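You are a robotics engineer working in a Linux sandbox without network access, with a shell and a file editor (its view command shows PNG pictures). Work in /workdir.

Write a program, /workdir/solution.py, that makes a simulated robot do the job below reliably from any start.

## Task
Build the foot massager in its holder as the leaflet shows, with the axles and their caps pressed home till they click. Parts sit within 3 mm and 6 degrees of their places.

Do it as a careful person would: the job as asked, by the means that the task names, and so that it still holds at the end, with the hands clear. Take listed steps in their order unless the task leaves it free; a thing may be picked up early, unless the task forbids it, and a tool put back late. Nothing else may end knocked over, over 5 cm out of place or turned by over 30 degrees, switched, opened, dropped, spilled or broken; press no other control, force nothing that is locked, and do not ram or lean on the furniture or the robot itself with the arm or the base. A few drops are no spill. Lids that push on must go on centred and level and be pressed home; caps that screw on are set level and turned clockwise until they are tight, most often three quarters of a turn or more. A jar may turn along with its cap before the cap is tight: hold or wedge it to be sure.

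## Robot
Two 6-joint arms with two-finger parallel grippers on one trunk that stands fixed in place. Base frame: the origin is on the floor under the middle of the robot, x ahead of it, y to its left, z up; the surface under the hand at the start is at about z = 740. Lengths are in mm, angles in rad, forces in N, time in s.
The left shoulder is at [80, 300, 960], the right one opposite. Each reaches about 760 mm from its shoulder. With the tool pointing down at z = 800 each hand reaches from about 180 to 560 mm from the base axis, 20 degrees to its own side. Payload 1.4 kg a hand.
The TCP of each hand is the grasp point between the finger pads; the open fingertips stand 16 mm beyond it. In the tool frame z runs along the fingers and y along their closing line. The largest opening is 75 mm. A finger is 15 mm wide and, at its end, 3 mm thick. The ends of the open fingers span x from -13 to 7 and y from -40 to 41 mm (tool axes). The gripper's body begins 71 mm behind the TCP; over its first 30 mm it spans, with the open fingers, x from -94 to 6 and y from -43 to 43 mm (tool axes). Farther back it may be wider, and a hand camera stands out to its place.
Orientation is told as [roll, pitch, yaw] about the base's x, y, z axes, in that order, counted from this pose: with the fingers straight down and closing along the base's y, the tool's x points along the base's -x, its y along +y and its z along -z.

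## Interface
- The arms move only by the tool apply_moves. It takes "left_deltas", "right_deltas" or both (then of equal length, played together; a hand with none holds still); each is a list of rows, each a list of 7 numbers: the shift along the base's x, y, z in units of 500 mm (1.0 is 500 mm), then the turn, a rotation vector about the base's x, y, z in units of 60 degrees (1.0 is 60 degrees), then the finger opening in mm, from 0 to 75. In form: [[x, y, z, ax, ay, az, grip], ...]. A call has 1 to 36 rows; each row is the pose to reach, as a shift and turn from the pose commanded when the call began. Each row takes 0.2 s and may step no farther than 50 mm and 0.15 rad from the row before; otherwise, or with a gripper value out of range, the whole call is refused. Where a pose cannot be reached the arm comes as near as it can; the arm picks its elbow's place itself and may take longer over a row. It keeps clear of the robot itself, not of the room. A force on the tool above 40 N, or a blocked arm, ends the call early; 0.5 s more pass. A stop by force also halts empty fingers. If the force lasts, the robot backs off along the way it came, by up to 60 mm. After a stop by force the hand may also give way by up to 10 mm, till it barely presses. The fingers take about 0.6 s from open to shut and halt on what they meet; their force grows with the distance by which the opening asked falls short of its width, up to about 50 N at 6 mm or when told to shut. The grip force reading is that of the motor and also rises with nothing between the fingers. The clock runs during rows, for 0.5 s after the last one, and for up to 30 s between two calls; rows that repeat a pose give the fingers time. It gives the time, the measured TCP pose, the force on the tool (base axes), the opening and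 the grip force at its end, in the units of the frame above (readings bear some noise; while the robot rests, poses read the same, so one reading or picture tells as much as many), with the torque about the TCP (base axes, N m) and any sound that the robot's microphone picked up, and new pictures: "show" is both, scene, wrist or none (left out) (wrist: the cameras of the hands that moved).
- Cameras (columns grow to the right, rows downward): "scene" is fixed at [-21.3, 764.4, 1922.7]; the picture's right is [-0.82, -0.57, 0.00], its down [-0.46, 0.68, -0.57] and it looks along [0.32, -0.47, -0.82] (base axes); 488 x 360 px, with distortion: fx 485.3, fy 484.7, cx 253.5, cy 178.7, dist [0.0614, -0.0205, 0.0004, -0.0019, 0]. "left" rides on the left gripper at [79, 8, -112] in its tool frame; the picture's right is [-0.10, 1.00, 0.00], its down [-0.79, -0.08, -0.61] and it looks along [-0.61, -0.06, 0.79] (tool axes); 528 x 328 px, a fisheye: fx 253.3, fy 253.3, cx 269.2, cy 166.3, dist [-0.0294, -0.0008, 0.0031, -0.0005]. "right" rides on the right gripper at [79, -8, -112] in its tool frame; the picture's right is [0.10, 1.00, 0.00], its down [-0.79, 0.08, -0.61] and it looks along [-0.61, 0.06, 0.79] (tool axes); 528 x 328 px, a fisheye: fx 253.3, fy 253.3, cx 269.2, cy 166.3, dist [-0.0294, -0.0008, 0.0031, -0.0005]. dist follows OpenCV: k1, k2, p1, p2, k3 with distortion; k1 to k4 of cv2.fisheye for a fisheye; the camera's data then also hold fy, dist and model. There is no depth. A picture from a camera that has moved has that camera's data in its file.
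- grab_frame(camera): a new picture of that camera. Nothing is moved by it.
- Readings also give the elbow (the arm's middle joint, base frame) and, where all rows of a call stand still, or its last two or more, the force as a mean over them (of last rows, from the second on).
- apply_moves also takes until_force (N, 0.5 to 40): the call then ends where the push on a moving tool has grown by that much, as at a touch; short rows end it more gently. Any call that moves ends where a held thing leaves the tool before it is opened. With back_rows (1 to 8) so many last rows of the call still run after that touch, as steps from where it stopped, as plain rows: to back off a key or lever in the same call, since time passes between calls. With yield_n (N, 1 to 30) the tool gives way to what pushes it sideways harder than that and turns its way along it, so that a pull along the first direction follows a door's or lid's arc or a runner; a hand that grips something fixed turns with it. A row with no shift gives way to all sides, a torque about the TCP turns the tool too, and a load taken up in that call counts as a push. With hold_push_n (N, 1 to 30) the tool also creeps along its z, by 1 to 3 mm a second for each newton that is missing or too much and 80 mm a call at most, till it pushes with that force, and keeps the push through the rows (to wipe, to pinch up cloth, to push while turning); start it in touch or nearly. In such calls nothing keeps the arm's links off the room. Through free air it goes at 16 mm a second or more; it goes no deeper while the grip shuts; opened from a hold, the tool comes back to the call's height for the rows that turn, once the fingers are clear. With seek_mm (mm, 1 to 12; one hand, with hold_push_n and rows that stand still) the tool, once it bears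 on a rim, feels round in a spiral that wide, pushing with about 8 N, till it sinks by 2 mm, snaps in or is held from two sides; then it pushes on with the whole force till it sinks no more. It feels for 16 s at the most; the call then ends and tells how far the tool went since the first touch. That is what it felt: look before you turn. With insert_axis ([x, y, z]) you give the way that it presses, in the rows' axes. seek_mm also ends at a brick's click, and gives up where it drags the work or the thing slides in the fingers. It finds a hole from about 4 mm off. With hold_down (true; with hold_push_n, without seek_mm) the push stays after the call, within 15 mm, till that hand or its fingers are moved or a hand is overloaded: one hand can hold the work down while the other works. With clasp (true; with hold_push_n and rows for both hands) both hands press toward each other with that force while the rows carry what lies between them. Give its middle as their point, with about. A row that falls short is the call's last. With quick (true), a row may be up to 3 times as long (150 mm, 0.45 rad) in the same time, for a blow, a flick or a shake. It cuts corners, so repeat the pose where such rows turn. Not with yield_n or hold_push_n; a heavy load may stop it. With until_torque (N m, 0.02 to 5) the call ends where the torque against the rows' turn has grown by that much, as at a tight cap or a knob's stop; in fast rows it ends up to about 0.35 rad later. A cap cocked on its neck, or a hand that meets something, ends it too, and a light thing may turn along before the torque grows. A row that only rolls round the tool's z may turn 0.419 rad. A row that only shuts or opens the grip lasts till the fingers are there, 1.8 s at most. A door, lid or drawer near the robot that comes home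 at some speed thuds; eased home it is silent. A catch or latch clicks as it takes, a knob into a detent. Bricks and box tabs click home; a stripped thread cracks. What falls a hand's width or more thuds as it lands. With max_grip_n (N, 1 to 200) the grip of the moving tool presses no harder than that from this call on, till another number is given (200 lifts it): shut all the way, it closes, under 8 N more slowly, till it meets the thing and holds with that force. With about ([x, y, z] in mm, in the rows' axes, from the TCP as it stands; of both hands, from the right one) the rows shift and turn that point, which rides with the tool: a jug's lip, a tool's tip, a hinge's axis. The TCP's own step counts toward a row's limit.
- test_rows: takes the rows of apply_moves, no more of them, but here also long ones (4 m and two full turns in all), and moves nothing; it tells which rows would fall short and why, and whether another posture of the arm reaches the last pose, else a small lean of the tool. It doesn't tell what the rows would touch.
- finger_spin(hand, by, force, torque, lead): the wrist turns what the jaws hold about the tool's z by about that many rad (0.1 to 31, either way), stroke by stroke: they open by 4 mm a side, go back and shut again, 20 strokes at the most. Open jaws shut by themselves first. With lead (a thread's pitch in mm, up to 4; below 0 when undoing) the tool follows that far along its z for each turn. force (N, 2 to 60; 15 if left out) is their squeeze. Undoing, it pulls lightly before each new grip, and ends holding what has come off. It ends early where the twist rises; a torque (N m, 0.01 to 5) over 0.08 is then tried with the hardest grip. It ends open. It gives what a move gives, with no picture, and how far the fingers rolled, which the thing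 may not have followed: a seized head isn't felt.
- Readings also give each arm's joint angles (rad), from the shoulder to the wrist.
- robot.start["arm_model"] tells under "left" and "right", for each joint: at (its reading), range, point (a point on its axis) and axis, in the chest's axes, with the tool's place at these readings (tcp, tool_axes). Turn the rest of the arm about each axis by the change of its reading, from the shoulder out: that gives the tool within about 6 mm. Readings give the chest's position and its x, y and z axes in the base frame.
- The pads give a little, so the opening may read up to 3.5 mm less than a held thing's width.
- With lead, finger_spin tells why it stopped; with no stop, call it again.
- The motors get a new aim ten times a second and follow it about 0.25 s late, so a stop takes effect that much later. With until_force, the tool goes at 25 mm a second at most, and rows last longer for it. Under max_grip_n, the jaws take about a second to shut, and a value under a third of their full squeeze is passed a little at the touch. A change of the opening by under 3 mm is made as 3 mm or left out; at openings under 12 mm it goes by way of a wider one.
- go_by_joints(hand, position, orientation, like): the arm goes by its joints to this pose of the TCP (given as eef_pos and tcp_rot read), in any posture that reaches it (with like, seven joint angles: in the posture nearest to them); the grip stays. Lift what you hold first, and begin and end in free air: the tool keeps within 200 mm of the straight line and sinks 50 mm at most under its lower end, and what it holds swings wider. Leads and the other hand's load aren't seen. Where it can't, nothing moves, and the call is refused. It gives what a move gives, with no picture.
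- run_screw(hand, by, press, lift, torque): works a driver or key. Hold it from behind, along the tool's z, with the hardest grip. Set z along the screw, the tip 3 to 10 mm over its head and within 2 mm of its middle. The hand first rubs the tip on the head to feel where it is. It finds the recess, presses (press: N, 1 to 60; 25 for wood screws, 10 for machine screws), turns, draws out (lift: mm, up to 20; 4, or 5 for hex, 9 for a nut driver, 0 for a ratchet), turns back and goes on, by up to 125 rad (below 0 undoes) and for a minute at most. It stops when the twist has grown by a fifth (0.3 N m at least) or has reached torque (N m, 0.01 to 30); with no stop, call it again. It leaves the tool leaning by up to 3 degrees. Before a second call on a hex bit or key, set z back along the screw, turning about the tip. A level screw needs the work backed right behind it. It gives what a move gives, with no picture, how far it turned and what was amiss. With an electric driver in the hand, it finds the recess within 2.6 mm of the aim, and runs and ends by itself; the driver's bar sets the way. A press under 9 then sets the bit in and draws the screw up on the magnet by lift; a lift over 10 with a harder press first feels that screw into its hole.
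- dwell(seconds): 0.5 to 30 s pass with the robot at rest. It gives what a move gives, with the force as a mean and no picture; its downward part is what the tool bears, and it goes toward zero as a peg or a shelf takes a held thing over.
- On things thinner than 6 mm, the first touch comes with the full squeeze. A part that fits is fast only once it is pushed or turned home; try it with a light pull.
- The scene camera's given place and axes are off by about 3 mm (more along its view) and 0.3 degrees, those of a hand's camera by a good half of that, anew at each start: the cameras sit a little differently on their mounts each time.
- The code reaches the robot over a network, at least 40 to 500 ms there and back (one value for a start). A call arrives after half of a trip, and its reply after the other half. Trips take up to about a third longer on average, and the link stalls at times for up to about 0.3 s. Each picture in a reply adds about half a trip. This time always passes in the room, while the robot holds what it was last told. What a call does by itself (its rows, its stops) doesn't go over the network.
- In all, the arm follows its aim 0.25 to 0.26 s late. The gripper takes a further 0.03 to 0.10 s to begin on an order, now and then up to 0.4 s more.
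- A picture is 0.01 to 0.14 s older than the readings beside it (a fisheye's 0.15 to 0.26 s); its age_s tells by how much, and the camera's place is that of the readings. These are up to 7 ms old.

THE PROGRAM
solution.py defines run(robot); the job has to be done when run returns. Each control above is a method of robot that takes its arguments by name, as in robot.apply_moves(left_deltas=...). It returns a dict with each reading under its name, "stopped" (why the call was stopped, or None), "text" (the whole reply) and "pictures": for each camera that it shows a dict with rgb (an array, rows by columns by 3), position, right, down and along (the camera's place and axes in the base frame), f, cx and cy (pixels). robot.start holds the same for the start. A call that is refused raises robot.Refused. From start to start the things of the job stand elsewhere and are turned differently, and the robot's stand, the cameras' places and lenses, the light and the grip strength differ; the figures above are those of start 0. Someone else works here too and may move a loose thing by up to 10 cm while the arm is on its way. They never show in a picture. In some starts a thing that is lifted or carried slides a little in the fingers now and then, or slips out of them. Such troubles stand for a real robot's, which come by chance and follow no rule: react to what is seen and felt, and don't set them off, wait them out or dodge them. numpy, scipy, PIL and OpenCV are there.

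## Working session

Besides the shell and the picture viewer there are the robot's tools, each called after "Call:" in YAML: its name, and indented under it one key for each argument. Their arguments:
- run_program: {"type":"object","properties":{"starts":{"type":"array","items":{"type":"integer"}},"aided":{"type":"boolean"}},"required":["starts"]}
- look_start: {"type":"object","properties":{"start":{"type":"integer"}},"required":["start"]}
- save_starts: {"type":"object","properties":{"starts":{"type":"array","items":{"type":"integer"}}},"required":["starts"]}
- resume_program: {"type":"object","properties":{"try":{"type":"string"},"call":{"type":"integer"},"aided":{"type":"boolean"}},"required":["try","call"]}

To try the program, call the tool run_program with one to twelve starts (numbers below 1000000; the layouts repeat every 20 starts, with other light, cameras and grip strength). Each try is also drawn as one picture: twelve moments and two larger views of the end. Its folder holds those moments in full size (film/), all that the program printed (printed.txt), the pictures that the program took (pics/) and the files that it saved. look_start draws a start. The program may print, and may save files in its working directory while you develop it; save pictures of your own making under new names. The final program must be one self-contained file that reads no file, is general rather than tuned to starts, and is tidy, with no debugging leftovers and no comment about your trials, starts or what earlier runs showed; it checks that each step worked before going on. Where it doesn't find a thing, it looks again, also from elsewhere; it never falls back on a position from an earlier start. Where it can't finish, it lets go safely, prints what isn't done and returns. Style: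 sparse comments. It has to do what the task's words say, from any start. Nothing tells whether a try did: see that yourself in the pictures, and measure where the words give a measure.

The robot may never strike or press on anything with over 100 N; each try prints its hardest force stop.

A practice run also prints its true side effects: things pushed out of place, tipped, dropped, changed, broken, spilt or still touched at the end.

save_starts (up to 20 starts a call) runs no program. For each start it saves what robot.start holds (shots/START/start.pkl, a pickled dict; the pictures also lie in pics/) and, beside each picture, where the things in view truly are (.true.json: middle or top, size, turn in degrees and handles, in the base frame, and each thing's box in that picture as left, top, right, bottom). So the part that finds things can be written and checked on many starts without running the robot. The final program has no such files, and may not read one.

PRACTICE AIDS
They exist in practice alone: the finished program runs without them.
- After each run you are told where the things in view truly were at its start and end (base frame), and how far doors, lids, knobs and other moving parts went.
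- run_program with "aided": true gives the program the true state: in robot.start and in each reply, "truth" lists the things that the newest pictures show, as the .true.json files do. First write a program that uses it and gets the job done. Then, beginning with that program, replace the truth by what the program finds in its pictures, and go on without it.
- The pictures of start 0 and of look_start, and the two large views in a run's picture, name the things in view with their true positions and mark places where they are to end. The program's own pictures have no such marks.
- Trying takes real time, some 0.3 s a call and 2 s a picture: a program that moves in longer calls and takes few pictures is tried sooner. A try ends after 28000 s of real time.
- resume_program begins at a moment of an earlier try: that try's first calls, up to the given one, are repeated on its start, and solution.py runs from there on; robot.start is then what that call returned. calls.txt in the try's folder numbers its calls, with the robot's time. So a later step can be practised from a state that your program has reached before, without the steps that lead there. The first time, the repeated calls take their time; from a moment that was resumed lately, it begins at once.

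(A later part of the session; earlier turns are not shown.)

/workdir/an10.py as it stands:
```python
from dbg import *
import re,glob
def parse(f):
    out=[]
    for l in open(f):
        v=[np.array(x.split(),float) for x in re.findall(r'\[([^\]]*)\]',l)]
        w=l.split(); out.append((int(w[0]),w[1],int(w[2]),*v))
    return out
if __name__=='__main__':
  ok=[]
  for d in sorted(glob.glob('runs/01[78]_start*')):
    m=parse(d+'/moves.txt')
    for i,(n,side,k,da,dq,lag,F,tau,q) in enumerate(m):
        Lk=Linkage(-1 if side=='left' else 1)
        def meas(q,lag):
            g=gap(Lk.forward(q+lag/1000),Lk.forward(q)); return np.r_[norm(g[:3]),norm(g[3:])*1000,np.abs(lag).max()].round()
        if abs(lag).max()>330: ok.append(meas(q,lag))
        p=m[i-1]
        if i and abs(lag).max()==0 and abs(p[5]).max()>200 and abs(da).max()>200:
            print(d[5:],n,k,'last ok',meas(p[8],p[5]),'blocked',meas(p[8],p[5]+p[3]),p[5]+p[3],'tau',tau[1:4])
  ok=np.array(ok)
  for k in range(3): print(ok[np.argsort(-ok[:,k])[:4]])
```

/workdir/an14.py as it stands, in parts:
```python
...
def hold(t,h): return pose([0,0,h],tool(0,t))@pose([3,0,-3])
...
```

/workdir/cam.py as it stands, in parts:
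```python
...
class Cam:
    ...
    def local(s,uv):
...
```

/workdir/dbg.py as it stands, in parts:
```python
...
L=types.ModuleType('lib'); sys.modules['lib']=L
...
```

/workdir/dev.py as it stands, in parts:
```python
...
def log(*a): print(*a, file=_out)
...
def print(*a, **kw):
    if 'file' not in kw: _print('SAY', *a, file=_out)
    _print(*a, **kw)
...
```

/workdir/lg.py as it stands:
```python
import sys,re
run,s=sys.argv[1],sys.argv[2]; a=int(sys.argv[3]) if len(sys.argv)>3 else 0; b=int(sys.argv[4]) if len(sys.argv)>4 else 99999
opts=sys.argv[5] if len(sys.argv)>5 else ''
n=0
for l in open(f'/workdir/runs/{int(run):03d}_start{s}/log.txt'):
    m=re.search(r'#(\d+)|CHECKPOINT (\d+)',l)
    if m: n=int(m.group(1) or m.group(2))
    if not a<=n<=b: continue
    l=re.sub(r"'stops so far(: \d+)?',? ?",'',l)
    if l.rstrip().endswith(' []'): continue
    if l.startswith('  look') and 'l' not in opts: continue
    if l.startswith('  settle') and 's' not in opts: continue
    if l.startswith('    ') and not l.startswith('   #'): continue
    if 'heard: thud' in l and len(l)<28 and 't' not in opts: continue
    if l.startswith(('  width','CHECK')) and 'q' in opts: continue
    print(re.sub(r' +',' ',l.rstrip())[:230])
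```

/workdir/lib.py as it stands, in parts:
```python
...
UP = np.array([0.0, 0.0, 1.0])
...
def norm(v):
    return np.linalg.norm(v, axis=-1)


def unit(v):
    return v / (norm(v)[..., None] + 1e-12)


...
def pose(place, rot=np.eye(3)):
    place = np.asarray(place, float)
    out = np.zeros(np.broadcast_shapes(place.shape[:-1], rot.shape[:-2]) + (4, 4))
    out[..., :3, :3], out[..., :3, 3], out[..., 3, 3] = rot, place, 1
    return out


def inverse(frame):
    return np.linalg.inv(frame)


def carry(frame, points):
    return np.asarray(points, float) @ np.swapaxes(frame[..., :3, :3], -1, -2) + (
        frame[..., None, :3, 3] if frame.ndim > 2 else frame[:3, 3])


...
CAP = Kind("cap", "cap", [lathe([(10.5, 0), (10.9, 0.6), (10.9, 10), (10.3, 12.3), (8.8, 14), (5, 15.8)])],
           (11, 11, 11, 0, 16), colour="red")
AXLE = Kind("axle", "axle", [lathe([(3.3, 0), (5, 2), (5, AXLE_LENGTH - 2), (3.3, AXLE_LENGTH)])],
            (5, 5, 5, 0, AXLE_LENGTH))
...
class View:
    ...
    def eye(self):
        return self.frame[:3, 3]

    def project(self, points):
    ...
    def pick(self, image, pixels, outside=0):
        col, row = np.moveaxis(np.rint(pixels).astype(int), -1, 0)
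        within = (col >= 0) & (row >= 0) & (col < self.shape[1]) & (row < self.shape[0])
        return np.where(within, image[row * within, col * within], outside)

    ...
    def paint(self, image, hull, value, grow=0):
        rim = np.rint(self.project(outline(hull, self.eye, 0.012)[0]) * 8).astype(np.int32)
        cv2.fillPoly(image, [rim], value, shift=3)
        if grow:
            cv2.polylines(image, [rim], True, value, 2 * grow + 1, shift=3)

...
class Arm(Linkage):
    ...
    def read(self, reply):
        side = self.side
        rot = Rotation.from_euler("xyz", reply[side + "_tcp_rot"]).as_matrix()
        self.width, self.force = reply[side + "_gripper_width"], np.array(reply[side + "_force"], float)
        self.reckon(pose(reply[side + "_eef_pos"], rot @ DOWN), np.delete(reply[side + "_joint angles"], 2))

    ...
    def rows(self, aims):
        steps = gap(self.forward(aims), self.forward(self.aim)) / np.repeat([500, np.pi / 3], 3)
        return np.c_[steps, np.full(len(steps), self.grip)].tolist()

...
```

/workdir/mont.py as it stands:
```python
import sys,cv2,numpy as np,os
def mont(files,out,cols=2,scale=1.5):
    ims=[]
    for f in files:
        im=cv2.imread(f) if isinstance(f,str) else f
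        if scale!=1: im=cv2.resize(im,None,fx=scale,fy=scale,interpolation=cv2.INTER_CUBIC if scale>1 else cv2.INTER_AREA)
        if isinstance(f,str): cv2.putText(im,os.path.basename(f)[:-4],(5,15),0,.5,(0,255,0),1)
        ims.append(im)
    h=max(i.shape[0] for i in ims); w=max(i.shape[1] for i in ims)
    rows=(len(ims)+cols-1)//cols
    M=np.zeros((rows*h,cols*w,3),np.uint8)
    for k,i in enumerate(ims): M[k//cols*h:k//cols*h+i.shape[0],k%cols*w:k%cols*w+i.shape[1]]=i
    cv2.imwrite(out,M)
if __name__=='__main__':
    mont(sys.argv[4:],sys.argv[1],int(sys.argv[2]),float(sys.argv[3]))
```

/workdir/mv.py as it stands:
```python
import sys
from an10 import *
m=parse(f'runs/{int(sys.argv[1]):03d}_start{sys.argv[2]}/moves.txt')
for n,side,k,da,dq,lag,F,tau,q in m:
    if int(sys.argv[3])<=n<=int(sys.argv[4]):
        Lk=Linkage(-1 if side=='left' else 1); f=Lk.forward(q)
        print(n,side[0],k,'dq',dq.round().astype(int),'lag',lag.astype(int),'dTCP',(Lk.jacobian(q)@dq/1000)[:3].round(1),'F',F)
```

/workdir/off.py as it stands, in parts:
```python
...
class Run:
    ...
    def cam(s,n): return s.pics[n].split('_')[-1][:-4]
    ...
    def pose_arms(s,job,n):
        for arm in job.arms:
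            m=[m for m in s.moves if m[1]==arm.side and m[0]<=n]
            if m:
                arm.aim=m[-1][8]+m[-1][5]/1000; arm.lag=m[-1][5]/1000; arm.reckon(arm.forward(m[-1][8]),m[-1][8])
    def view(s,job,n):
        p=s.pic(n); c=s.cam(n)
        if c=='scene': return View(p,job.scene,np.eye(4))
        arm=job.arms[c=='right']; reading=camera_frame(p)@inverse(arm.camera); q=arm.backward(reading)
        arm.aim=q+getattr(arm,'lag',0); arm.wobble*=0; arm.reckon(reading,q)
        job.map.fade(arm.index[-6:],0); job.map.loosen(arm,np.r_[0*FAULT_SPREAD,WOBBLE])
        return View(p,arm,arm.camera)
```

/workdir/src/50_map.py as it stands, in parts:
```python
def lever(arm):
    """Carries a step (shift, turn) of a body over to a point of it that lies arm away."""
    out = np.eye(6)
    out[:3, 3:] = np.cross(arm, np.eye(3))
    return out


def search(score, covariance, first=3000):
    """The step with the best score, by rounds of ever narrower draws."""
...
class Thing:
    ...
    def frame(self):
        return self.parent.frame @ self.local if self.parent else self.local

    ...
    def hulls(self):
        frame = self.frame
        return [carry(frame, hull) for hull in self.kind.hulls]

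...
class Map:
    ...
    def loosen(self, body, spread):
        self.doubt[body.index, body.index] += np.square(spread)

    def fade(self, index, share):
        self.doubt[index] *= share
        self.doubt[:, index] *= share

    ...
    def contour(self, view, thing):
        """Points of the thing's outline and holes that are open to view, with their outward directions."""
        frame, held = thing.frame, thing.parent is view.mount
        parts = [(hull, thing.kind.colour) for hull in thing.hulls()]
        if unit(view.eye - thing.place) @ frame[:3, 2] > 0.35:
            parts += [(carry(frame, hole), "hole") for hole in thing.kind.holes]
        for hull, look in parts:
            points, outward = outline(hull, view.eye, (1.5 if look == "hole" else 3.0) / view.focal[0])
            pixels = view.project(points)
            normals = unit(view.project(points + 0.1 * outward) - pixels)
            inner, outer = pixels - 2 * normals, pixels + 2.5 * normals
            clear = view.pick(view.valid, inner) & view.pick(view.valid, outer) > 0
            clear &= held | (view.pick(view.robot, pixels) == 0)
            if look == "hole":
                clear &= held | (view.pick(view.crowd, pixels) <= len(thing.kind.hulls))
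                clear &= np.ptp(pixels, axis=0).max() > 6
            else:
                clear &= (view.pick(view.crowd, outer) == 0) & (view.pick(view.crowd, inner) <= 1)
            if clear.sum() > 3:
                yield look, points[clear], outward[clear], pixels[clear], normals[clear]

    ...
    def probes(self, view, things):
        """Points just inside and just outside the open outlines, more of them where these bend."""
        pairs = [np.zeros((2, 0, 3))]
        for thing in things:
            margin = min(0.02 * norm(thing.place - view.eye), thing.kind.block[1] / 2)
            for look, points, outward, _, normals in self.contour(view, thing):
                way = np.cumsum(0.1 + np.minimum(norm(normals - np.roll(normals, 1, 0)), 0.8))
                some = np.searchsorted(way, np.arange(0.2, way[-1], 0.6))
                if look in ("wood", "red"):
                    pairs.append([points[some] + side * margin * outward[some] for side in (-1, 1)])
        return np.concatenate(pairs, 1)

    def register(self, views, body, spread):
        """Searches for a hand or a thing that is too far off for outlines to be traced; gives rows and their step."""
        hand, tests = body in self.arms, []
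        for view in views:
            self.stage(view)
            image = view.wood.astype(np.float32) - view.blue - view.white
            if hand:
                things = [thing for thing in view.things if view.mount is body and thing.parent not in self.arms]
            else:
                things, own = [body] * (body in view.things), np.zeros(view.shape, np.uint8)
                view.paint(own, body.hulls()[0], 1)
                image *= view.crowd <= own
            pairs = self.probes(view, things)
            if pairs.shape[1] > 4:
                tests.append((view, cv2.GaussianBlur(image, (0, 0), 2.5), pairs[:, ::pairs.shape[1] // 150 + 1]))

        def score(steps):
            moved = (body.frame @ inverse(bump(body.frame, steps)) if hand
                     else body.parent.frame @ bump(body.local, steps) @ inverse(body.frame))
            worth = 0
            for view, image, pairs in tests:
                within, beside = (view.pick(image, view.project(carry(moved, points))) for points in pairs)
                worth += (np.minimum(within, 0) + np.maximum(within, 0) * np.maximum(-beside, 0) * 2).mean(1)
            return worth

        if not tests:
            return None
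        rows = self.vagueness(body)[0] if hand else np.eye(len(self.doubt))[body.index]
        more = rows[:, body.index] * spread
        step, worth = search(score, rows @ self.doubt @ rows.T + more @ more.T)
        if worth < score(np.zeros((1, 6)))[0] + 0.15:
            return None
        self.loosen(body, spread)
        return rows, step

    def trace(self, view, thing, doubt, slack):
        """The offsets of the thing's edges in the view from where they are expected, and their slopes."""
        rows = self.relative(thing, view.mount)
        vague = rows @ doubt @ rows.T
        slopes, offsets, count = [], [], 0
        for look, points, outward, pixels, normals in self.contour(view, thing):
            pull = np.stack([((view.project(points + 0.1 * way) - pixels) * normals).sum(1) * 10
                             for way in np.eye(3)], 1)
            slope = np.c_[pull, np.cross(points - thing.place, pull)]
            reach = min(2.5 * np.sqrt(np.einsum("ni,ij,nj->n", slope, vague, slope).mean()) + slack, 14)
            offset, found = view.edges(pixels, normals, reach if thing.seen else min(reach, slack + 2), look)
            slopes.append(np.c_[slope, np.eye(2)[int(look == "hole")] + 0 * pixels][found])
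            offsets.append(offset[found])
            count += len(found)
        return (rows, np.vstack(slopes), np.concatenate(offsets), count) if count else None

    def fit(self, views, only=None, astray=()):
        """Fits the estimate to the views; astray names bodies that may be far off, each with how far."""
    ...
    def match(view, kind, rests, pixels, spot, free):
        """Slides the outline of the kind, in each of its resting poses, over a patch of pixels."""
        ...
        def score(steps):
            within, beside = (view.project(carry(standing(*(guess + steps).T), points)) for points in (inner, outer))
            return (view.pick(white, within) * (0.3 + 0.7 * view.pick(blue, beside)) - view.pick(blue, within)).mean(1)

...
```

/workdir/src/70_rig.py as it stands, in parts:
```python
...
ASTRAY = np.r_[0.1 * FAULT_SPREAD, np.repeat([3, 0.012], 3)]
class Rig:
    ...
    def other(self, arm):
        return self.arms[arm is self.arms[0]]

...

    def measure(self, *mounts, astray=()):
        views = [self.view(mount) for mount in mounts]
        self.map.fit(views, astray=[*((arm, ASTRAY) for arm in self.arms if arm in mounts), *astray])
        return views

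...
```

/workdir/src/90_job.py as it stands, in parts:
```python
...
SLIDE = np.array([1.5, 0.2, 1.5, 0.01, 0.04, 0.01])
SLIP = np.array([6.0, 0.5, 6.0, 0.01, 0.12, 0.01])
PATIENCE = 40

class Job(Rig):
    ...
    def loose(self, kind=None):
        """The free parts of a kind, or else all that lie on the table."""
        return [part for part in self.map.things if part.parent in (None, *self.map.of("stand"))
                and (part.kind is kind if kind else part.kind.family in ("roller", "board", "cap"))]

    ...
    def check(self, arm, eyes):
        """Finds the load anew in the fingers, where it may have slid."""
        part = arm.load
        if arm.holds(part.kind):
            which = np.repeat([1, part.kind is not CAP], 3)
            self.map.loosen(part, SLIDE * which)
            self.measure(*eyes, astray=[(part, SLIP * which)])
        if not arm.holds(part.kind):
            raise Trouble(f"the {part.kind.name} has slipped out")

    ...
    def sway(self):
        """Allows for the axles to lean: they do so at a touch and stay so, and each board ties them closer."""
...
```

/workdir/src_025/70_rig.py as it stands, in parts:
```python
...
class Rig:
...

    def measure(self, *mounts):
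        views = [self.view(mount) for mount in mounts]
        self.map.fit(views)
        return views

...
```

```bash
cd /workdir && cp -r src src_026 && python3 - <<'EOF'
def sub(f, a, b, n=1):
    s=open(f).read(); assert s.count(a)>=1, (f,a); assert n==0 or s.count(a)==n, (f,a,s.count(a)); open(f,'w').write(s.replace(a,b))
M='src/50_map.py'
sub(M,'''        self.doubt[body.index, body.index] += np.square(spread)
''','''        """Adds doubt about a body: a spread for each of its numbers, or rows of numbers that vary together."""
        modes = np.diag(spread) if np.ndim(spread) == 1 else spread
        self.doubt[np.ix_(body.index, body.index)] += modes.T @ modes
''')
sub(M,'''        """Points of the thing's outline and holes that are open to view, with their outward directions."""''',
'''        """Points of the thing's outline and holes that are open to view, and their outward directions; also in pixels."""''')
sub(M,'''            pull = np.stack([((view.project(points + 0.1 * way) - pixels) * normals).sum(1) * 10
                             for way in np.eye(3)], 1)
''','''            pull = outward * norm(view.project(points + 0.1 * outward) - pixels)[:, None] * 10
''')
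sub(M,"some = np.searchsorted(way, np.arange(0.2, way[-1], 0.6))","some = np.searchsorted(way, np.linspace(0, way[-1], max(int(way[-1] / 0.6), 12)))")
sub(M,'''            image = view.wood.astype(np.float32) - view.blue - view.white
            if hand:
                things = [thing for thing in view.things if view.mount is body and thing.parent not in self.arms]
            else:
                things, own = [body] * (body in view.things), np.zeros(view.shape, np.uint8)
                view.paint(own, body.hulls()[0], 1)
                image *= view.crowd <= own
            pairs = self.probes(view, things)
''','''            image = view.wood.astype(np.float32) - view.blue - view.white
            things = [thing for thing in view.things
                      if (view.mount is body and thing.parent not in self.arms if hand else thing is body)]
            if things and not hand:
                own = np.zeros(view.shape, np.uint8)
                view.paint(own, body.hulls()[0], 1)
                image = 2 * view.red - np.abs(image) if body.kind is CAP else image * (view.crowd <= own)
            pairs = self.probes(view, things)
            pairs = pairs[:, np.any(view.pick(image, view.project(pairs)) != 0, 0)]
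''')
sub(M,"cv2.GaussianBlur(image, (0, 0), 2.5), pairs","cv2.GaussianBlur(image.astype(np.float32), (0, 0), 2.5), pairs")
sub(M,'''        more = rows[:, body.index] * spread
        step, worth = search(score, rows @ self.doubt @ rows.T + more @ more.T)
        if worth < score(np.zeros((1, 6)))[0] + 0.15:
            return None
        self.loosen(body, spread)
        return rows, step
''','''        before = self.doubt.copy()
        self.loosen(body, spread)
        step, worth = search(score, rows @ self.doubt @ rows.T)
        if worth > score(np.zeros((1, 6)))[0] + 0.35:
            return rows, step
        self.doubt = before
''')
J='src/90_job.py'
sub(J,'''            which = np.repeat([1, part.kind is not CAP], 3)
            self.map.loosen(part, SLIDE * which)
            self.measure(*eyes, astray=[(part, SLIP * which)])
''','''            modes = lever(part.local[:3, 3]).T * np.repeat([1, part.kind is not CAP], 3)[:, None]
            self.map.loosen(part, SLIDE[:, None] * modes)
            slips = np.vstack([SLIDE[:, None] * modes / 2, 0.07 * modes[4], 7 * arm.frame[2, :3] @ modes[:3]])
            self.map.fit(self.measure(*eyes), [part], [(part, slips)])
''')
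sub(J,"SLIP = np.array([6.0, 0.5, 6.0, 0.01, 0.12, 0.01])\n","")
R='src/70_rig.py'
sub(R,'''    def measure(self, *mounts, astray=()):
        views = [self.view(mount) for mount in mounts]
        self.map.fit(views, astray=[*((arm, ASTRAY) for arm in self.arms if arm in mounts), *astray])
''','''    def measure(self, *mounts):
        views = [self.view(mount) for mount in mounts]
        self.map.fit(views, astray=[(arm, ASTRAY) for arm in self.arms if arm in mounts])
''')
EOF
cat > t12.py <<'EOF'
# checks of the load, replayed from a run: true pose and slid poses
from off import *
import re,copy
def checks(R):
    kind=None;first=False
    for l in open(R.dir+'/log.txt'):
        g=re.match(r'PLAN #\d+ the (\w+).*?(left|right) \[(.*?)\]',l)
        if g: kind=g.group(1); at=np.array(g.group(3).split(),float); k=0
        if l.startswith('RELAY'): kind=None
        g=re.match(r'  look #(\d+) (left|right).*load \[(.*?)\] \[(.*?)\] ([\d.]+)',l)
        if g and kind:
            n=int(g.group(1))
            if n-1 in R.pics and n in R.pics and {R.cam(n),R.cam(n-1)}=={'left','right'}:
                k+=1
                if k==1: hold=(n,g.group(2))
                if k==2: yield kind,at,hold[0],hold[1],np.array(g.group(3).split(),float),np.array(g.group(4).split(),float)
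gains=[]
_s=L.search
def spy(score,cov,first=3000):
    st,w=_s(score,cov,first); gains.append(w-score(np.zeros((1,len(st))))[0]); return st,w
L.search=spy
def trial(R,kind,at,n,side,p,z,slid):
    job=R.job(n); R.pose_arms(job,n); arm=job.arms[side=='right']
    part=min([t for t in job.loose()+job.loose(AXLE) if t.kind.name.startswith(kind)],key=lambda t:norm(t.place-at))
    z=unit(z); x=unit(np.cross([0,1,0],z)); true=pose(p,np.c_[x,np.cross(z,x),z])
    part.parent,part.local=arm,true@pose(slid*UP); arm.load=part; arm.width=2*part.kind.block[1]-1.5
    job.map.fade(part.index,0); job.map.loosen(part,[.3,.3,.3,.01,.01,.01])
    ns={R.cam(k):k for k in (n-1,n)}
    job.view=lambda m: R.view(job,ns[m.side])
    job.sway(); gains.clear(); job.check(arm,[arm,job.other(arm)])
    return carry(inverse(true),part.local[:3,3]),part.support,list(gains),job
if __name__=='__main__':
  for start in sys.argv[2:]:
    R=Run(sys.argv[1],start)
    for c in checks(R):
        out=[]
        for slid in (0,8,16):
            e,s,g,job=trial(R,*c,slid)
            out.append('%.1f %5.1f s%.1f g%.1f'%(norm(e[:2]),e[2],s,g[-1])+(' h%.1f %.1f'%tuple(g[:2]) if not slid else ''))
        print(start,c[2],c[0][:4],' | '.join(out),flush=True)
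EOF
python3 t12.py 26 28 > /tmp/o1 2>&1 & python3 t12.py 26 30 >/tmp/o2 2>&1; wait; cat /tmp/o1 /tmp/o2
```

```text
28 43 axle 0.3   0.0 s1.0 g0.1 h1.1 0.3 | 0.2   7.2 s1.0 g0.1 | 0.1  15.2 s0.9 g0.1
28 85 axle 0.4  -0.2 s1.0 g0.3 h0.4 0.4 | 0.2   1.0 s1.0 g0.3 | 0.4  11.2 s0.9 g0.1
28 127 axle 0.1  -0.3 s0.6 g0.2 h0.2 0.2 | 0.9   1.9 s0.4 g0.3 | 0.5   0.3 s0.3 g0.6
28 169 ribb 0.4   0.1 s0.7 g0.1 h0.1 0.1 | 0.7   0.3 s0.8 g0.1 | 0.4   0.1 s0.7 g1.8
28 199 knob 0.7   0.3 s0.7 g0.2 h0.3 0.0 | 1.0   1.0 s0.7 g0.1 | 0.9   0.5 s0.6 g1.5
28 249 ribb 0.1   0.1 s0.7 g0.1 h0.1 0.0 | 0.5   0.3 s0.7 g0.1 | 0.4   0.1 s0.7 g2.3
28 278 knob 1.2  -0.3 s0.6 g0.2 h0.1 0.1 | 0.4   0.2 s0.7 g2.4 | 1.2  -0.1 s0.7 g2.6
28 310 ribb 0.2  -0.2 s0.7 g0.1 h0.0 0.4 | 0.1  -0.1 s0.7 g1.8 | 0.2  -0.0 s0.7 g2.3
28 352 knob 0.2   0.0 s0.6 g0.1 h0.1 0.0 | 0.1   0.7 s0.7 g0.0 | 0.2   0.3 s0.7 g1.8
28 392 midd 0.0  -0.0 s0.8 g0.2 h0.1 0.1 | 0.0   0.1 s0.8 g0.2 | 0.1   0.1 s0.8 g0.5
28 430 knob 0.1  -0.0 s0.7 g0.2 h0.3 0.1 | 1.1   1.2 s0.9 g0.1 | 0.2   0.1 s0.6 g1.5
28 468 ribb 0.2  -0.1 s0.8 g0.6 h0.1 0.1 | 1.3   0.6 s0.8 g0.2 | 1.1   0.5 s0.8 g1.8
28 501 knob 0.1   0.0 s0.8 g0.1 h0.1 0.4 | 2.1   0.1 s0.8 g0.1 | 2.0  -0.0 s0.8 g3.0
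28 538 ribb 0.1   0.0 s0.9 g0.1 h0.1 0.2 | 0.5   0.3 s0.9 g0.0 | 0.1  -0.0 s1.0 g2.3
28 565 knob 0.3   0.0 s0.7 g0.3 h0.4 0.1 | 0.7   3.9 s0.8 g0.2 | 2.3   1.6 s0.8 g2.5
Traceback (most recent call last):
  File "/workdir/t12.py", line 38, in <module>
    e,s,g,job=trial(R,*c,slid)
              ~~~~~^^^^^^^^^^^
  File "/workdir/t12.py", line 24, in trial
    part=min([t for t in job.loose()+job.loose(AXLE) if t.kind.name.startswith(kind)],key=lambda t:norm(t.place-at))
ValueError: min() iterable argument is empty
30 56 axle 0.1  -0.0 s0.6 g0.2 h0.5 0.6 | 0.3   2.9 s0.5 g0.1 | 0.4   9.6 s0.5 g0.2
30 87 axle 0.9   0.1 s0.8 g0.3 h0.1 0.2 | 0.5   4.8 s0.7 g0.1 | 0.1  13.5 s0.7 g0.1
30 118 axle 0.3   0.2 s0.9 g0.2 h0.1 0.3 | 0.1   1.9 s0.9 g0.1 | 0.1  11.8 s0.8 g0.2
30 157 ribb 0.7   0.2 s0.6 g0.1 h0.1 0.3 | 1.4   0.5 s0.7 g0.1 | 0.7   0.2 s0.7 g1.7
30 193 knob 0.5  -0.1 s0.9 g0.1 h0.1 0.4 | 0.0   0.0 s0.8 g3.0 | 0.3  -0.0 s0.8 g3.0
30 225 ribb 0.1   0.0 s0.8 g0.1 h0.1 0.1 | 0.3   0.2 s0.8 g0.1 | 0.1   0.1 s0.8 g2.4
30 257 knob 0.2   0.0 s0.7 g0.1 h0.2 0.3 | 0.3   0.7 s0.7 g0.1 | 0.4   0.1 s0.7 g2.9
30 294 ribb 0.4  -0.1 s0.6 g0.2 h0.0 0.2 | 0.2   0.1 s0.6 g0.1 | 0.0   0.0 s0.6 g2.1
30 326 knob 0.0   0.0 s0.8 g0.2 h0.1 0.2 | 0.5   0.4 s0.8 g0.1 | 0.5   0.3 s0.9 g2.5
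30 359 midd 0.4   0.3 s0.7 g0.2 h0.1 0.5 | 0.9   2.2 s0.4 g0.8 | 0.1   0.1 s0.7 g2.6
30 397 knob 0.3  -0.2 s0.4 g0.2 h0.0 0.4 | 0.5   0.1 s0.5 g0.9 | 0.6  -0.1 s0.4 g2.0
30 426 ribb 0.6  -0.1 s0.9 g0.1 h0.0 0.5 | 0.4   0.1 s0.9 g1.9 | 0.6   0.2 s0.9 g2.5
30 458 knob 0.1  -0.0 s0.8 g0.1 h0.1 0.2 | 0.4  -0.1 s0.8 g2.7 | 0.4  -0.0 s0.8 g3.2
30 486 ribb 0.0   0.0 s0.8 g0.1 h0.1 0.1 | 0.1   0.1 s0.8 g0.1 | 0.1   0.1 s0.8 g2.6
30 537 knob 0.1   0.1 s0.9 g0.1 h0.1 0.4 | 0.2   0.1 s1.0 g2.1 | 0.1   0.7 s1.0 g2.5
30 568 ribb 0.6   0.2 s0.7 g0.3 h0.1 0.1 | 0.6   0.1 s0.7 g1.7 | 0.3   0.1 s0.7 g2.0
30 601 end 0.3   0.1 s1.0 g0.1 h0.1 0.5 | 0.0   0.3 s1.0 g0.1 | 0.3   0.1 s1.0 g3.3
30 643 cap 0.1   0.0 s0.9 g0.1 h0.1 0.1 | 0.6   0.2 s1.0 g1.1 | 0.1   0.0 s1.0 g2.1
30 762 cap 0.2   0.0 s0.8 g0.0 h0.1 0.1 | 0.5   0.1 s0.8 g0.9 | 0.3   0.0 s0.8 g2.1
30 797 cap 0.1   0.0 s0.7 g0.3 h0.1 0.5 | 0.6   0.3 s0.7 g1.4 | 0.2   0.1 s0.7 g1.8
```

```bash
cd /workdir && python3 lg.py 26 30 640 742 lsq | cut -c1-170 | grep -v "registered \(left\|right\)" | sed 's/sup [0-9]* //' | head -80; python3 mv.py 26 30 650 660
```

```text
 look #643 right moved [ 0.5 0.9 -0.3] 0.34deg load [ 6.8 -3.8 17.1] [-40. 0.5 -40.6] 0.95 0.7s
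 look #643 left moved [0.9 0.9 0.6] 0.24deg 0.7s
 look #647 right moved [ 0.3 -1.3 -1. ] 0.32deg load [ 6.9 -3.8 17. ] [-40. 0.4 -40.6] 0.90 0.7s
 look #647 left moved [0.6 1.1 0.2] 0.13deg 0.7s
 settle #648 1 1 calls [-0.7 -1.9 -0.2 -0.2 0.2 0. ] -> [-0.1 0.7 -0.5 0.1 0.1 0.6]
 dipped #651 [ 0.4 -3.3 -1.5] [ 1.5 -1.3] F [-2.9 -2.3 2.8]
 look #653 right moved [-1.5 -0.1 0.3] 0.22deg load [ 6.7 -3.7 17.1] [-40. 0.5 -40.6] 0.89 0.7s
 look #653 left moved [0.5 0.8 0.2] 0.13deg 0.8s
 registered thing [ 5.4 -0.5 -9.1] [-0.3 0.1 -0.2]
 look #656 right moved [ 0.3 0.7 -0.9] 0.14deg load [ 7. -3.7 16.7] [-40. 0.5 -40.6] 0.93 0.8s
 look #656 left moved [0.5 0.8 0.2] 0.14deg 0.9s
 look #660 right moved [-0.3 0.6 -0.8] 0.19deg load [ 6.9 -3.7 16.9] [-39.9 0.5 -40.7] 0.85 0.7s
 look #660 left moved [0.5 0.8 0.2] 0.14deg 0.7s
 settle #660 0 0 calls [ 0.7 0. -0. 0.4 0.2 0. ] -> [ 0.7 0. -0. 0.4 0.2 0. ]
 dipped #663 [ 2.2 -2.6 -2.1] [ 2.9 -2.7] F [-4.8 -4.9 2.6]
 look #665 right moved [-1.1 -1.1 0.9] 0.22deg load [ 6.8 -3.7 16.9] [-39.9 0.6 -40.7] 0.85 0.7s
 look #665 left moved [0.5 0.6 0.2] 0.11deg 0.8s
 look #668 right moved [ 0.4 0.9 -1.8] 0.24deg load [ 6.9 -3.7 16.9] [-39.9 0.6 -40.7] 0.94 0.7s
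 look #668 left moved [0.5 0.7 0.3] 0.12deg 0.7s
 look #672 right moved [0.2 0. 0.2] 0.06deg load [ 6.9 -3.8 17. ] [-40. 0.6 -40.6] 0.88 0.7s
 look #672 left moved [0.6 0.8 0.3] 0.14deg 0.8s
 settle #673 1 1 calls [0.7 0.4 0.3 0.4 0.1 0. ] -> [ 0.3 0.3 -0.2 -0.1 0.5 0.9]
 dipped #675 [ 0.8 -2.3 -1.4] [ 1.7 -5.1] F [-4.4 -3.7 1.9]
 look #677 right moved [-1.1 0.1 0. ] 0.24deg load [ 6.9 -3.7 16.8] [-40. 0.6 -40.6] 0.89 0.8s
 look #677 left moved [0.5 0.7 0.5] 0.14deg 0.8s
 look #680 right moved [ 0. 0. -0.8] 0.18deg load [ 6.9 -3.8 16.9] [-40. 0.6 -40.6] 0.97 0.7s
 look #680 left moved [0.4 0.7 0.5] 0.14deg 0.7s
 look #684 right moved [-0. 0.9 -0.1] 0.17deg load [ 6.9 -3.8 16.9] [-40. 0.5 -40.6] 0.85 0.7s
 look #684 left moved [0.5 0.7 0.4] 0.13deg 0.7s
 settle #689 5 5 calls [-0.6 -2.9 -1.8 -0.1 0.4 0. ] -> [-0.4 -0.2 2.3 -0.2 -0.2 1.2]
 look #691 right moved [-0.6 0.5 -0.4] 0.14deg load [ 6.9 -3.8 16.9] [-40. 0.6 -40.6] 0.89 0.7s
 look #691 left moved [0.5 0.7 0.4] 0.13deg 0.7s
 settle #692 1 1 calls [ 0.2 -0.6 2.7 -0. -0.3 0. ] -> [ 0.1 -0.2 1.2 -0. -0.1 0.1]
 dipped #697 [-0. -3.2 -2.7] [ 0.9 -7.6] F [-4.2 -4.3 4. ]
 look #699 right moved [-1.6 -1.2 0.7] 0.37deg load [ 6.9 -3.8 16.9] [-40. 0.6 -40.6] 0.93 0.7s
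 look #699 left moved [-3.7 2.6 1.9] 0.55deg 0.7s
SAY Trying again: the cap at 201 mm over hole 3 does not go on.
 look #706 right moved [ 0.6 -0.3 -0.1] 0.32deg load [ 6.8 -3.8 16.8] [-39.9 0.7 -40.7] 0.80 0.6s
 look #706 left moved [-0.8 -1. -1.5] 0.16deg 0.6s
 look #710 right moved [-0.7 0.7 -0.7] 0.14deg load [ 6.8 -3.8 16.7] [-39.8 0.7 -40.8] 0.80 0.5s
 look #710 left moved [-0.1 -0.5 -0.2] 0.09deg 0.5s
 settle #712 2 2 calls [-0.7 0.1 -1.1 0.2 1. -0. ] -> [-0. 0.2 -0.5 0.3 0. 1.8]
 dipped #716 [ 2.1 -4.9 -1.5] [ 2.7 -12.1] F [-6.1 -2.1 2.9]
 look #718 right moved [-3.3 -2.8 -0.1] 1.09deg load [ 6.7 -3.8 16.8] [-39.8 0.7 -40.8] 0.65 0.5s
 look #718 left moved [-0.3 -0.4 -0.2] 0.11deg 0.6s
 look #721 right moved [ 3.1 0.8 -0. ] 1.12deg load [ 6.9 -3.7 16.8] [-39.8 0.7 -40.8] 0.70 0.6s
 look #721 left moved [-0.4 -0.6 -0.2] 0.07deg 0.6s
 look #725 right moved [ 0.2 -1. -2.2] 0.43deg load [ 7. -3.7 16.6] [-39.8 0.7 -40.8] 0.75 0.5s
 look #725 left moved [-0.3 -0.5 -0.1] 0.08deg 0.6s
 settle #725 0 0 calls [ 0.2 0.5 -0. 0.1 -0.1 0. ] -> [ 0.2 0.5 -0. 0.1 -0.1 0. ]
 dipped #728 [-0. -0.7 -7.3] [ 1.3 -9.6] F [-2.7 -0.7 -0.5]
 look #730 right moved [ 1. 1.3 -0.4] 0.34deg load [ 6.8 -3.7 16.7] [-39.8 0.7 -40.8] 0.55 0.6s
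 look #730 left moved [-0.4 -0.5 -0.2] 0.07deg 0.6s
 settle #737 7 7 calls [-11. -2.7 0. 0.2 -1.2 -0. ] -> [-0.7 -0.6 -0.6 0. 0.2 -2.4]
 trued #737 7 [ 0.6 -0.7] F [-1.5 -1.1 -1.1]
 dipped #737 [ 0.6 -0.7 -7.1] [ 0.6 -0.7] F [-1.5 -1.1 -1.1]
 #740 ['heard: snap']
 pressed #741 True [30] [ 2. 0.7 -9. ] [2. 0.7] 0.3 F [1.3 0.3 0. ]
 registered thing [ 6.2 1.6 -9.6] [1.8 0.7 1.7]
650 r 2 dq [-1  4 -4  0  3  0] lag [ 0 39  2  4 -4 -1] dTCP [ 1.3 -0.2 -0.2] F [-4.8 -3.7  2.2]
651 r 2 dq [ 0  6 -6 -1  5  0] lag [ 0 42  7  5 -9 -1] dTCP [ 1.7  0.2 -0.5] F [-2.9 -2.3  2.8]
654 r 7 dq [ -6  -6 -61  69 -18  10] lag [ -9 -28  -9  17 -15  16] dTCP [-2.1 -1.  16.1] F [-0.9 -0.4 -2.9]
657 r 2 dq [ -4 -18  54 -59   8 -21] lag [-10 -38  23 -27  17 -14] dTCP [ 1.3 -3.2 -5. ] F [4.6 3.7 1.9]
658 r 1 dq [ 2  0  2 -3 -2  0] lag [-2  0 -2  3  2  0] dTCP [-0.2  1.4 -0.3] F [-1.4 -0.1  0.4]
```

```bash
cd /workdir && python3 mv.py 26 30 646 700 | cut -c1-130; python3 mont.py /tmp/a.png 2 0.8 runs/026_start30/o647_right.jpg runs/026_start30/o647_left.jpg runs/026_start30/o653_right.jpg runs/026_start30/o653_left.jpg
```

```text
648 r 5 dq [-1 -1  0  7  7  6] lag [1 1 0 0 1 2] dTCP [-0.5 -2.3  0. ] F [-0.6 -0.2 -0.6]
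649 r 6 dq [ 1 21  2 -4  1  1] lag [-1 33 -2  4 -1 -1] dTCP [ 0.7  1.2 -9.4] F [-3.8 -2.9  0.8]
650 r 2 dq [-1  4 -4  0  3  0] lag [ 0 39  2  4 -4 -1] dTCP [ 1.3 -0.2 -0.2] F [-4.8 -3.7  2.2]
651 r 2 dq [ 0  6 -6 -1  5  0] lag [ 0 42  7  5 -9 -1] dTCP [ 1.7  0.2 -0.5] F [-2.9 -2.3  2.8]
654 r 7 dq [ -6  -6 -61  69 -18  10] lag [ -9 -28  -9  17 -15  16] dTCP [-2.1 -1.  16.1] F [-0.9 -0.4 -2.9]
657 r 2 dq [ -4 -18  54 -59   8 -21] lag [-10 -38  23 -27  17 -14] dTCP [ 1.3 -3.2 -5. ] F [4.6 3.7 1.9]
658 r 1 dq [ 2  0  2 -3 -2  0] lag [-2  0 -2  3  2  0] dTCP [-0.2  1.4 -0.3] F [-1.4 -0.1  0.4]
661 r 6 dq [ 1 20  3 -4  1  0] lag [-1 33 -3  4 -1  0] dTCP [ 0.6  1.  -9.4] F [-2.9 -1.9  1.2]
662 r 1 dq [ 0  4 -4  0  2  1] lag [-2 38  2  3 -3 -2] dTCP [1.  0.5 0. ] F [-5.2 -3.5  1. ]
663 r 2 dq [ 0  7 -5 -2  5  0] lag [-2 40  7  5 -8 -2] dTCP [ 1.6  0.3 -0.7] F [-4.8 -4.9  2.6]
666 r 7 dq [ -8  -6 -43  60 -21  -3] lag [-10 -32 -21  20 -14   5] dTCP [-3.3 -2.4 10.7] F [-0.3  0.4 -2.5]
669 r 3 dq [ -3 -30  53 -66   6 -21] lag [-10 -35  19 -25  16 -12] dTCP [ 1.9 -2.2  1.4] F [3.5 4.9 1. ]
670 r 1 dq [ 3  2  2 -3 -1  2] lag [-3 -2 -2  3  1 -2] dTCP [-0.3  1.5 -1.2] F [ 1.   0.1 -1.1]
673 r 5 dq [ 1  0  0  0  4 19] lag [-1  0  0  0  0  1] dTCP [0.1 0.6 0.4] F [-1.1 -1.5 -2.1]
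674 r 6 dq [ 1 21  2 -4  0  0] lag [-1 32 -2  4  0  0] dTCP [ 0.7  1.1 -9.5] F [-4.  -4.4  1. ]
675 r 2 dq [-1  7 -7 -1  5  0] lag [ 0 34  5  5 -5  0] dTCP [ 2.1 -0.1 -0.3] F [-4.4 -3.7  1.9]
678 r 3 dq [ -6  11 -59  68 -13  -1] lag [-11  18 -24  28 -16   2] dTCP [-1.3 -1.6  8.4] F [-4.6 -2.5 -2.2]
681 r 3 dq [ -2 -36  48 -58   3 -12] lag [ -7 -35  24 -26  19 -16] dTCP [ 0.7 -1.4  4.9] F [4.4 4.4 2.4]
682 r 1 dq [ 2  1  2 -2 -1  2] lag [-2 -1 -2  2  1 -2] dTCP [-0.4  1.  -1.2] F [-0.8 -1.1 -0.8]
685 r 5 dq [ 1 12  0 16 18 18] lag [-1 -8  0 -6 -2  1] dTCP [-1.1 -3.2 -5.8] F [ 0.3 -0.3 -0.6]
686 r 5 dq [  2   0   0  -3 -11   0] lag [-2 -8  0 -3  6  0] dTCP [-0.4  2.8  0. ] F [-0.5 -1.2 -0.8]
687 r 5 dq [ 2  0 -2  1 16 13] lag [-2 -7  2 -1 -1  1] dTCP [ 0.8 -1.   1.4] F [-0.7  0.1 -1.2]
688 r 5 dq [ -7  -4   2  -1 -27 -19] lag [ 0 -4 -2  1 10  4] dTCP [-0.8  0.4 -0.3] F [ 0.  -0.4 -0.8]
689 r 5 dq [ 0  0 -2  0  9  8] lag [ 0 -6  1  0  1  1] dTCP [ 0.9 -0.9  0.9] F [-0.2  0.5  0.3]
692 r 5 dq [ 0 -3  0  0  2  0] lag [ 0 -3  0  0  1  0] dTCP [ 0.  -0.5  1.4] F [-0.9 -1.3 -0.9]
693 r 6 dq [ 1 17  3 -4  0  0] lag [-1 32 -3  4  0  0] dTCP [ 0.5  1.1 -8.3] F [-3.7 -3.5  0.8]
694 r 1 dq [1 2 0 0 2 1] lag [-2 39 -3  5 -2 -1] dTCP [ 0.1  0.2 -0.5] F [-5.8 -2.9  3.1]
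695 r 1 dq [-1  1  1 -3  3  0] lag [-1 45 -4  7 -5 -1] dTCP [ 0.6 -0.4 -0.1] F [-4.5 -3.9  2.8]
696 r 1 dq [ 1  3 -2 -4  6  0] lag [ -3  49  -2  11 -10  -2] dTCP [ 1.1  0.4 -0.1] F [-4.6 -2.6  2.6]
697 r 1 dq [-2  5 -4 -2  4 -2] lag [ -1  50   2  13 -14   0] dTCP [ 1.9 -0.4 -0.3] F [-4.2 -4.3  4. ]
700 r 4 dq [ -5  15 -78  82 -18  12] lag [ -8  16 -11  18 -16  15] dTCP [-0.9  0.6 11.6] F [-2.5 -1.7 -1.2]
```

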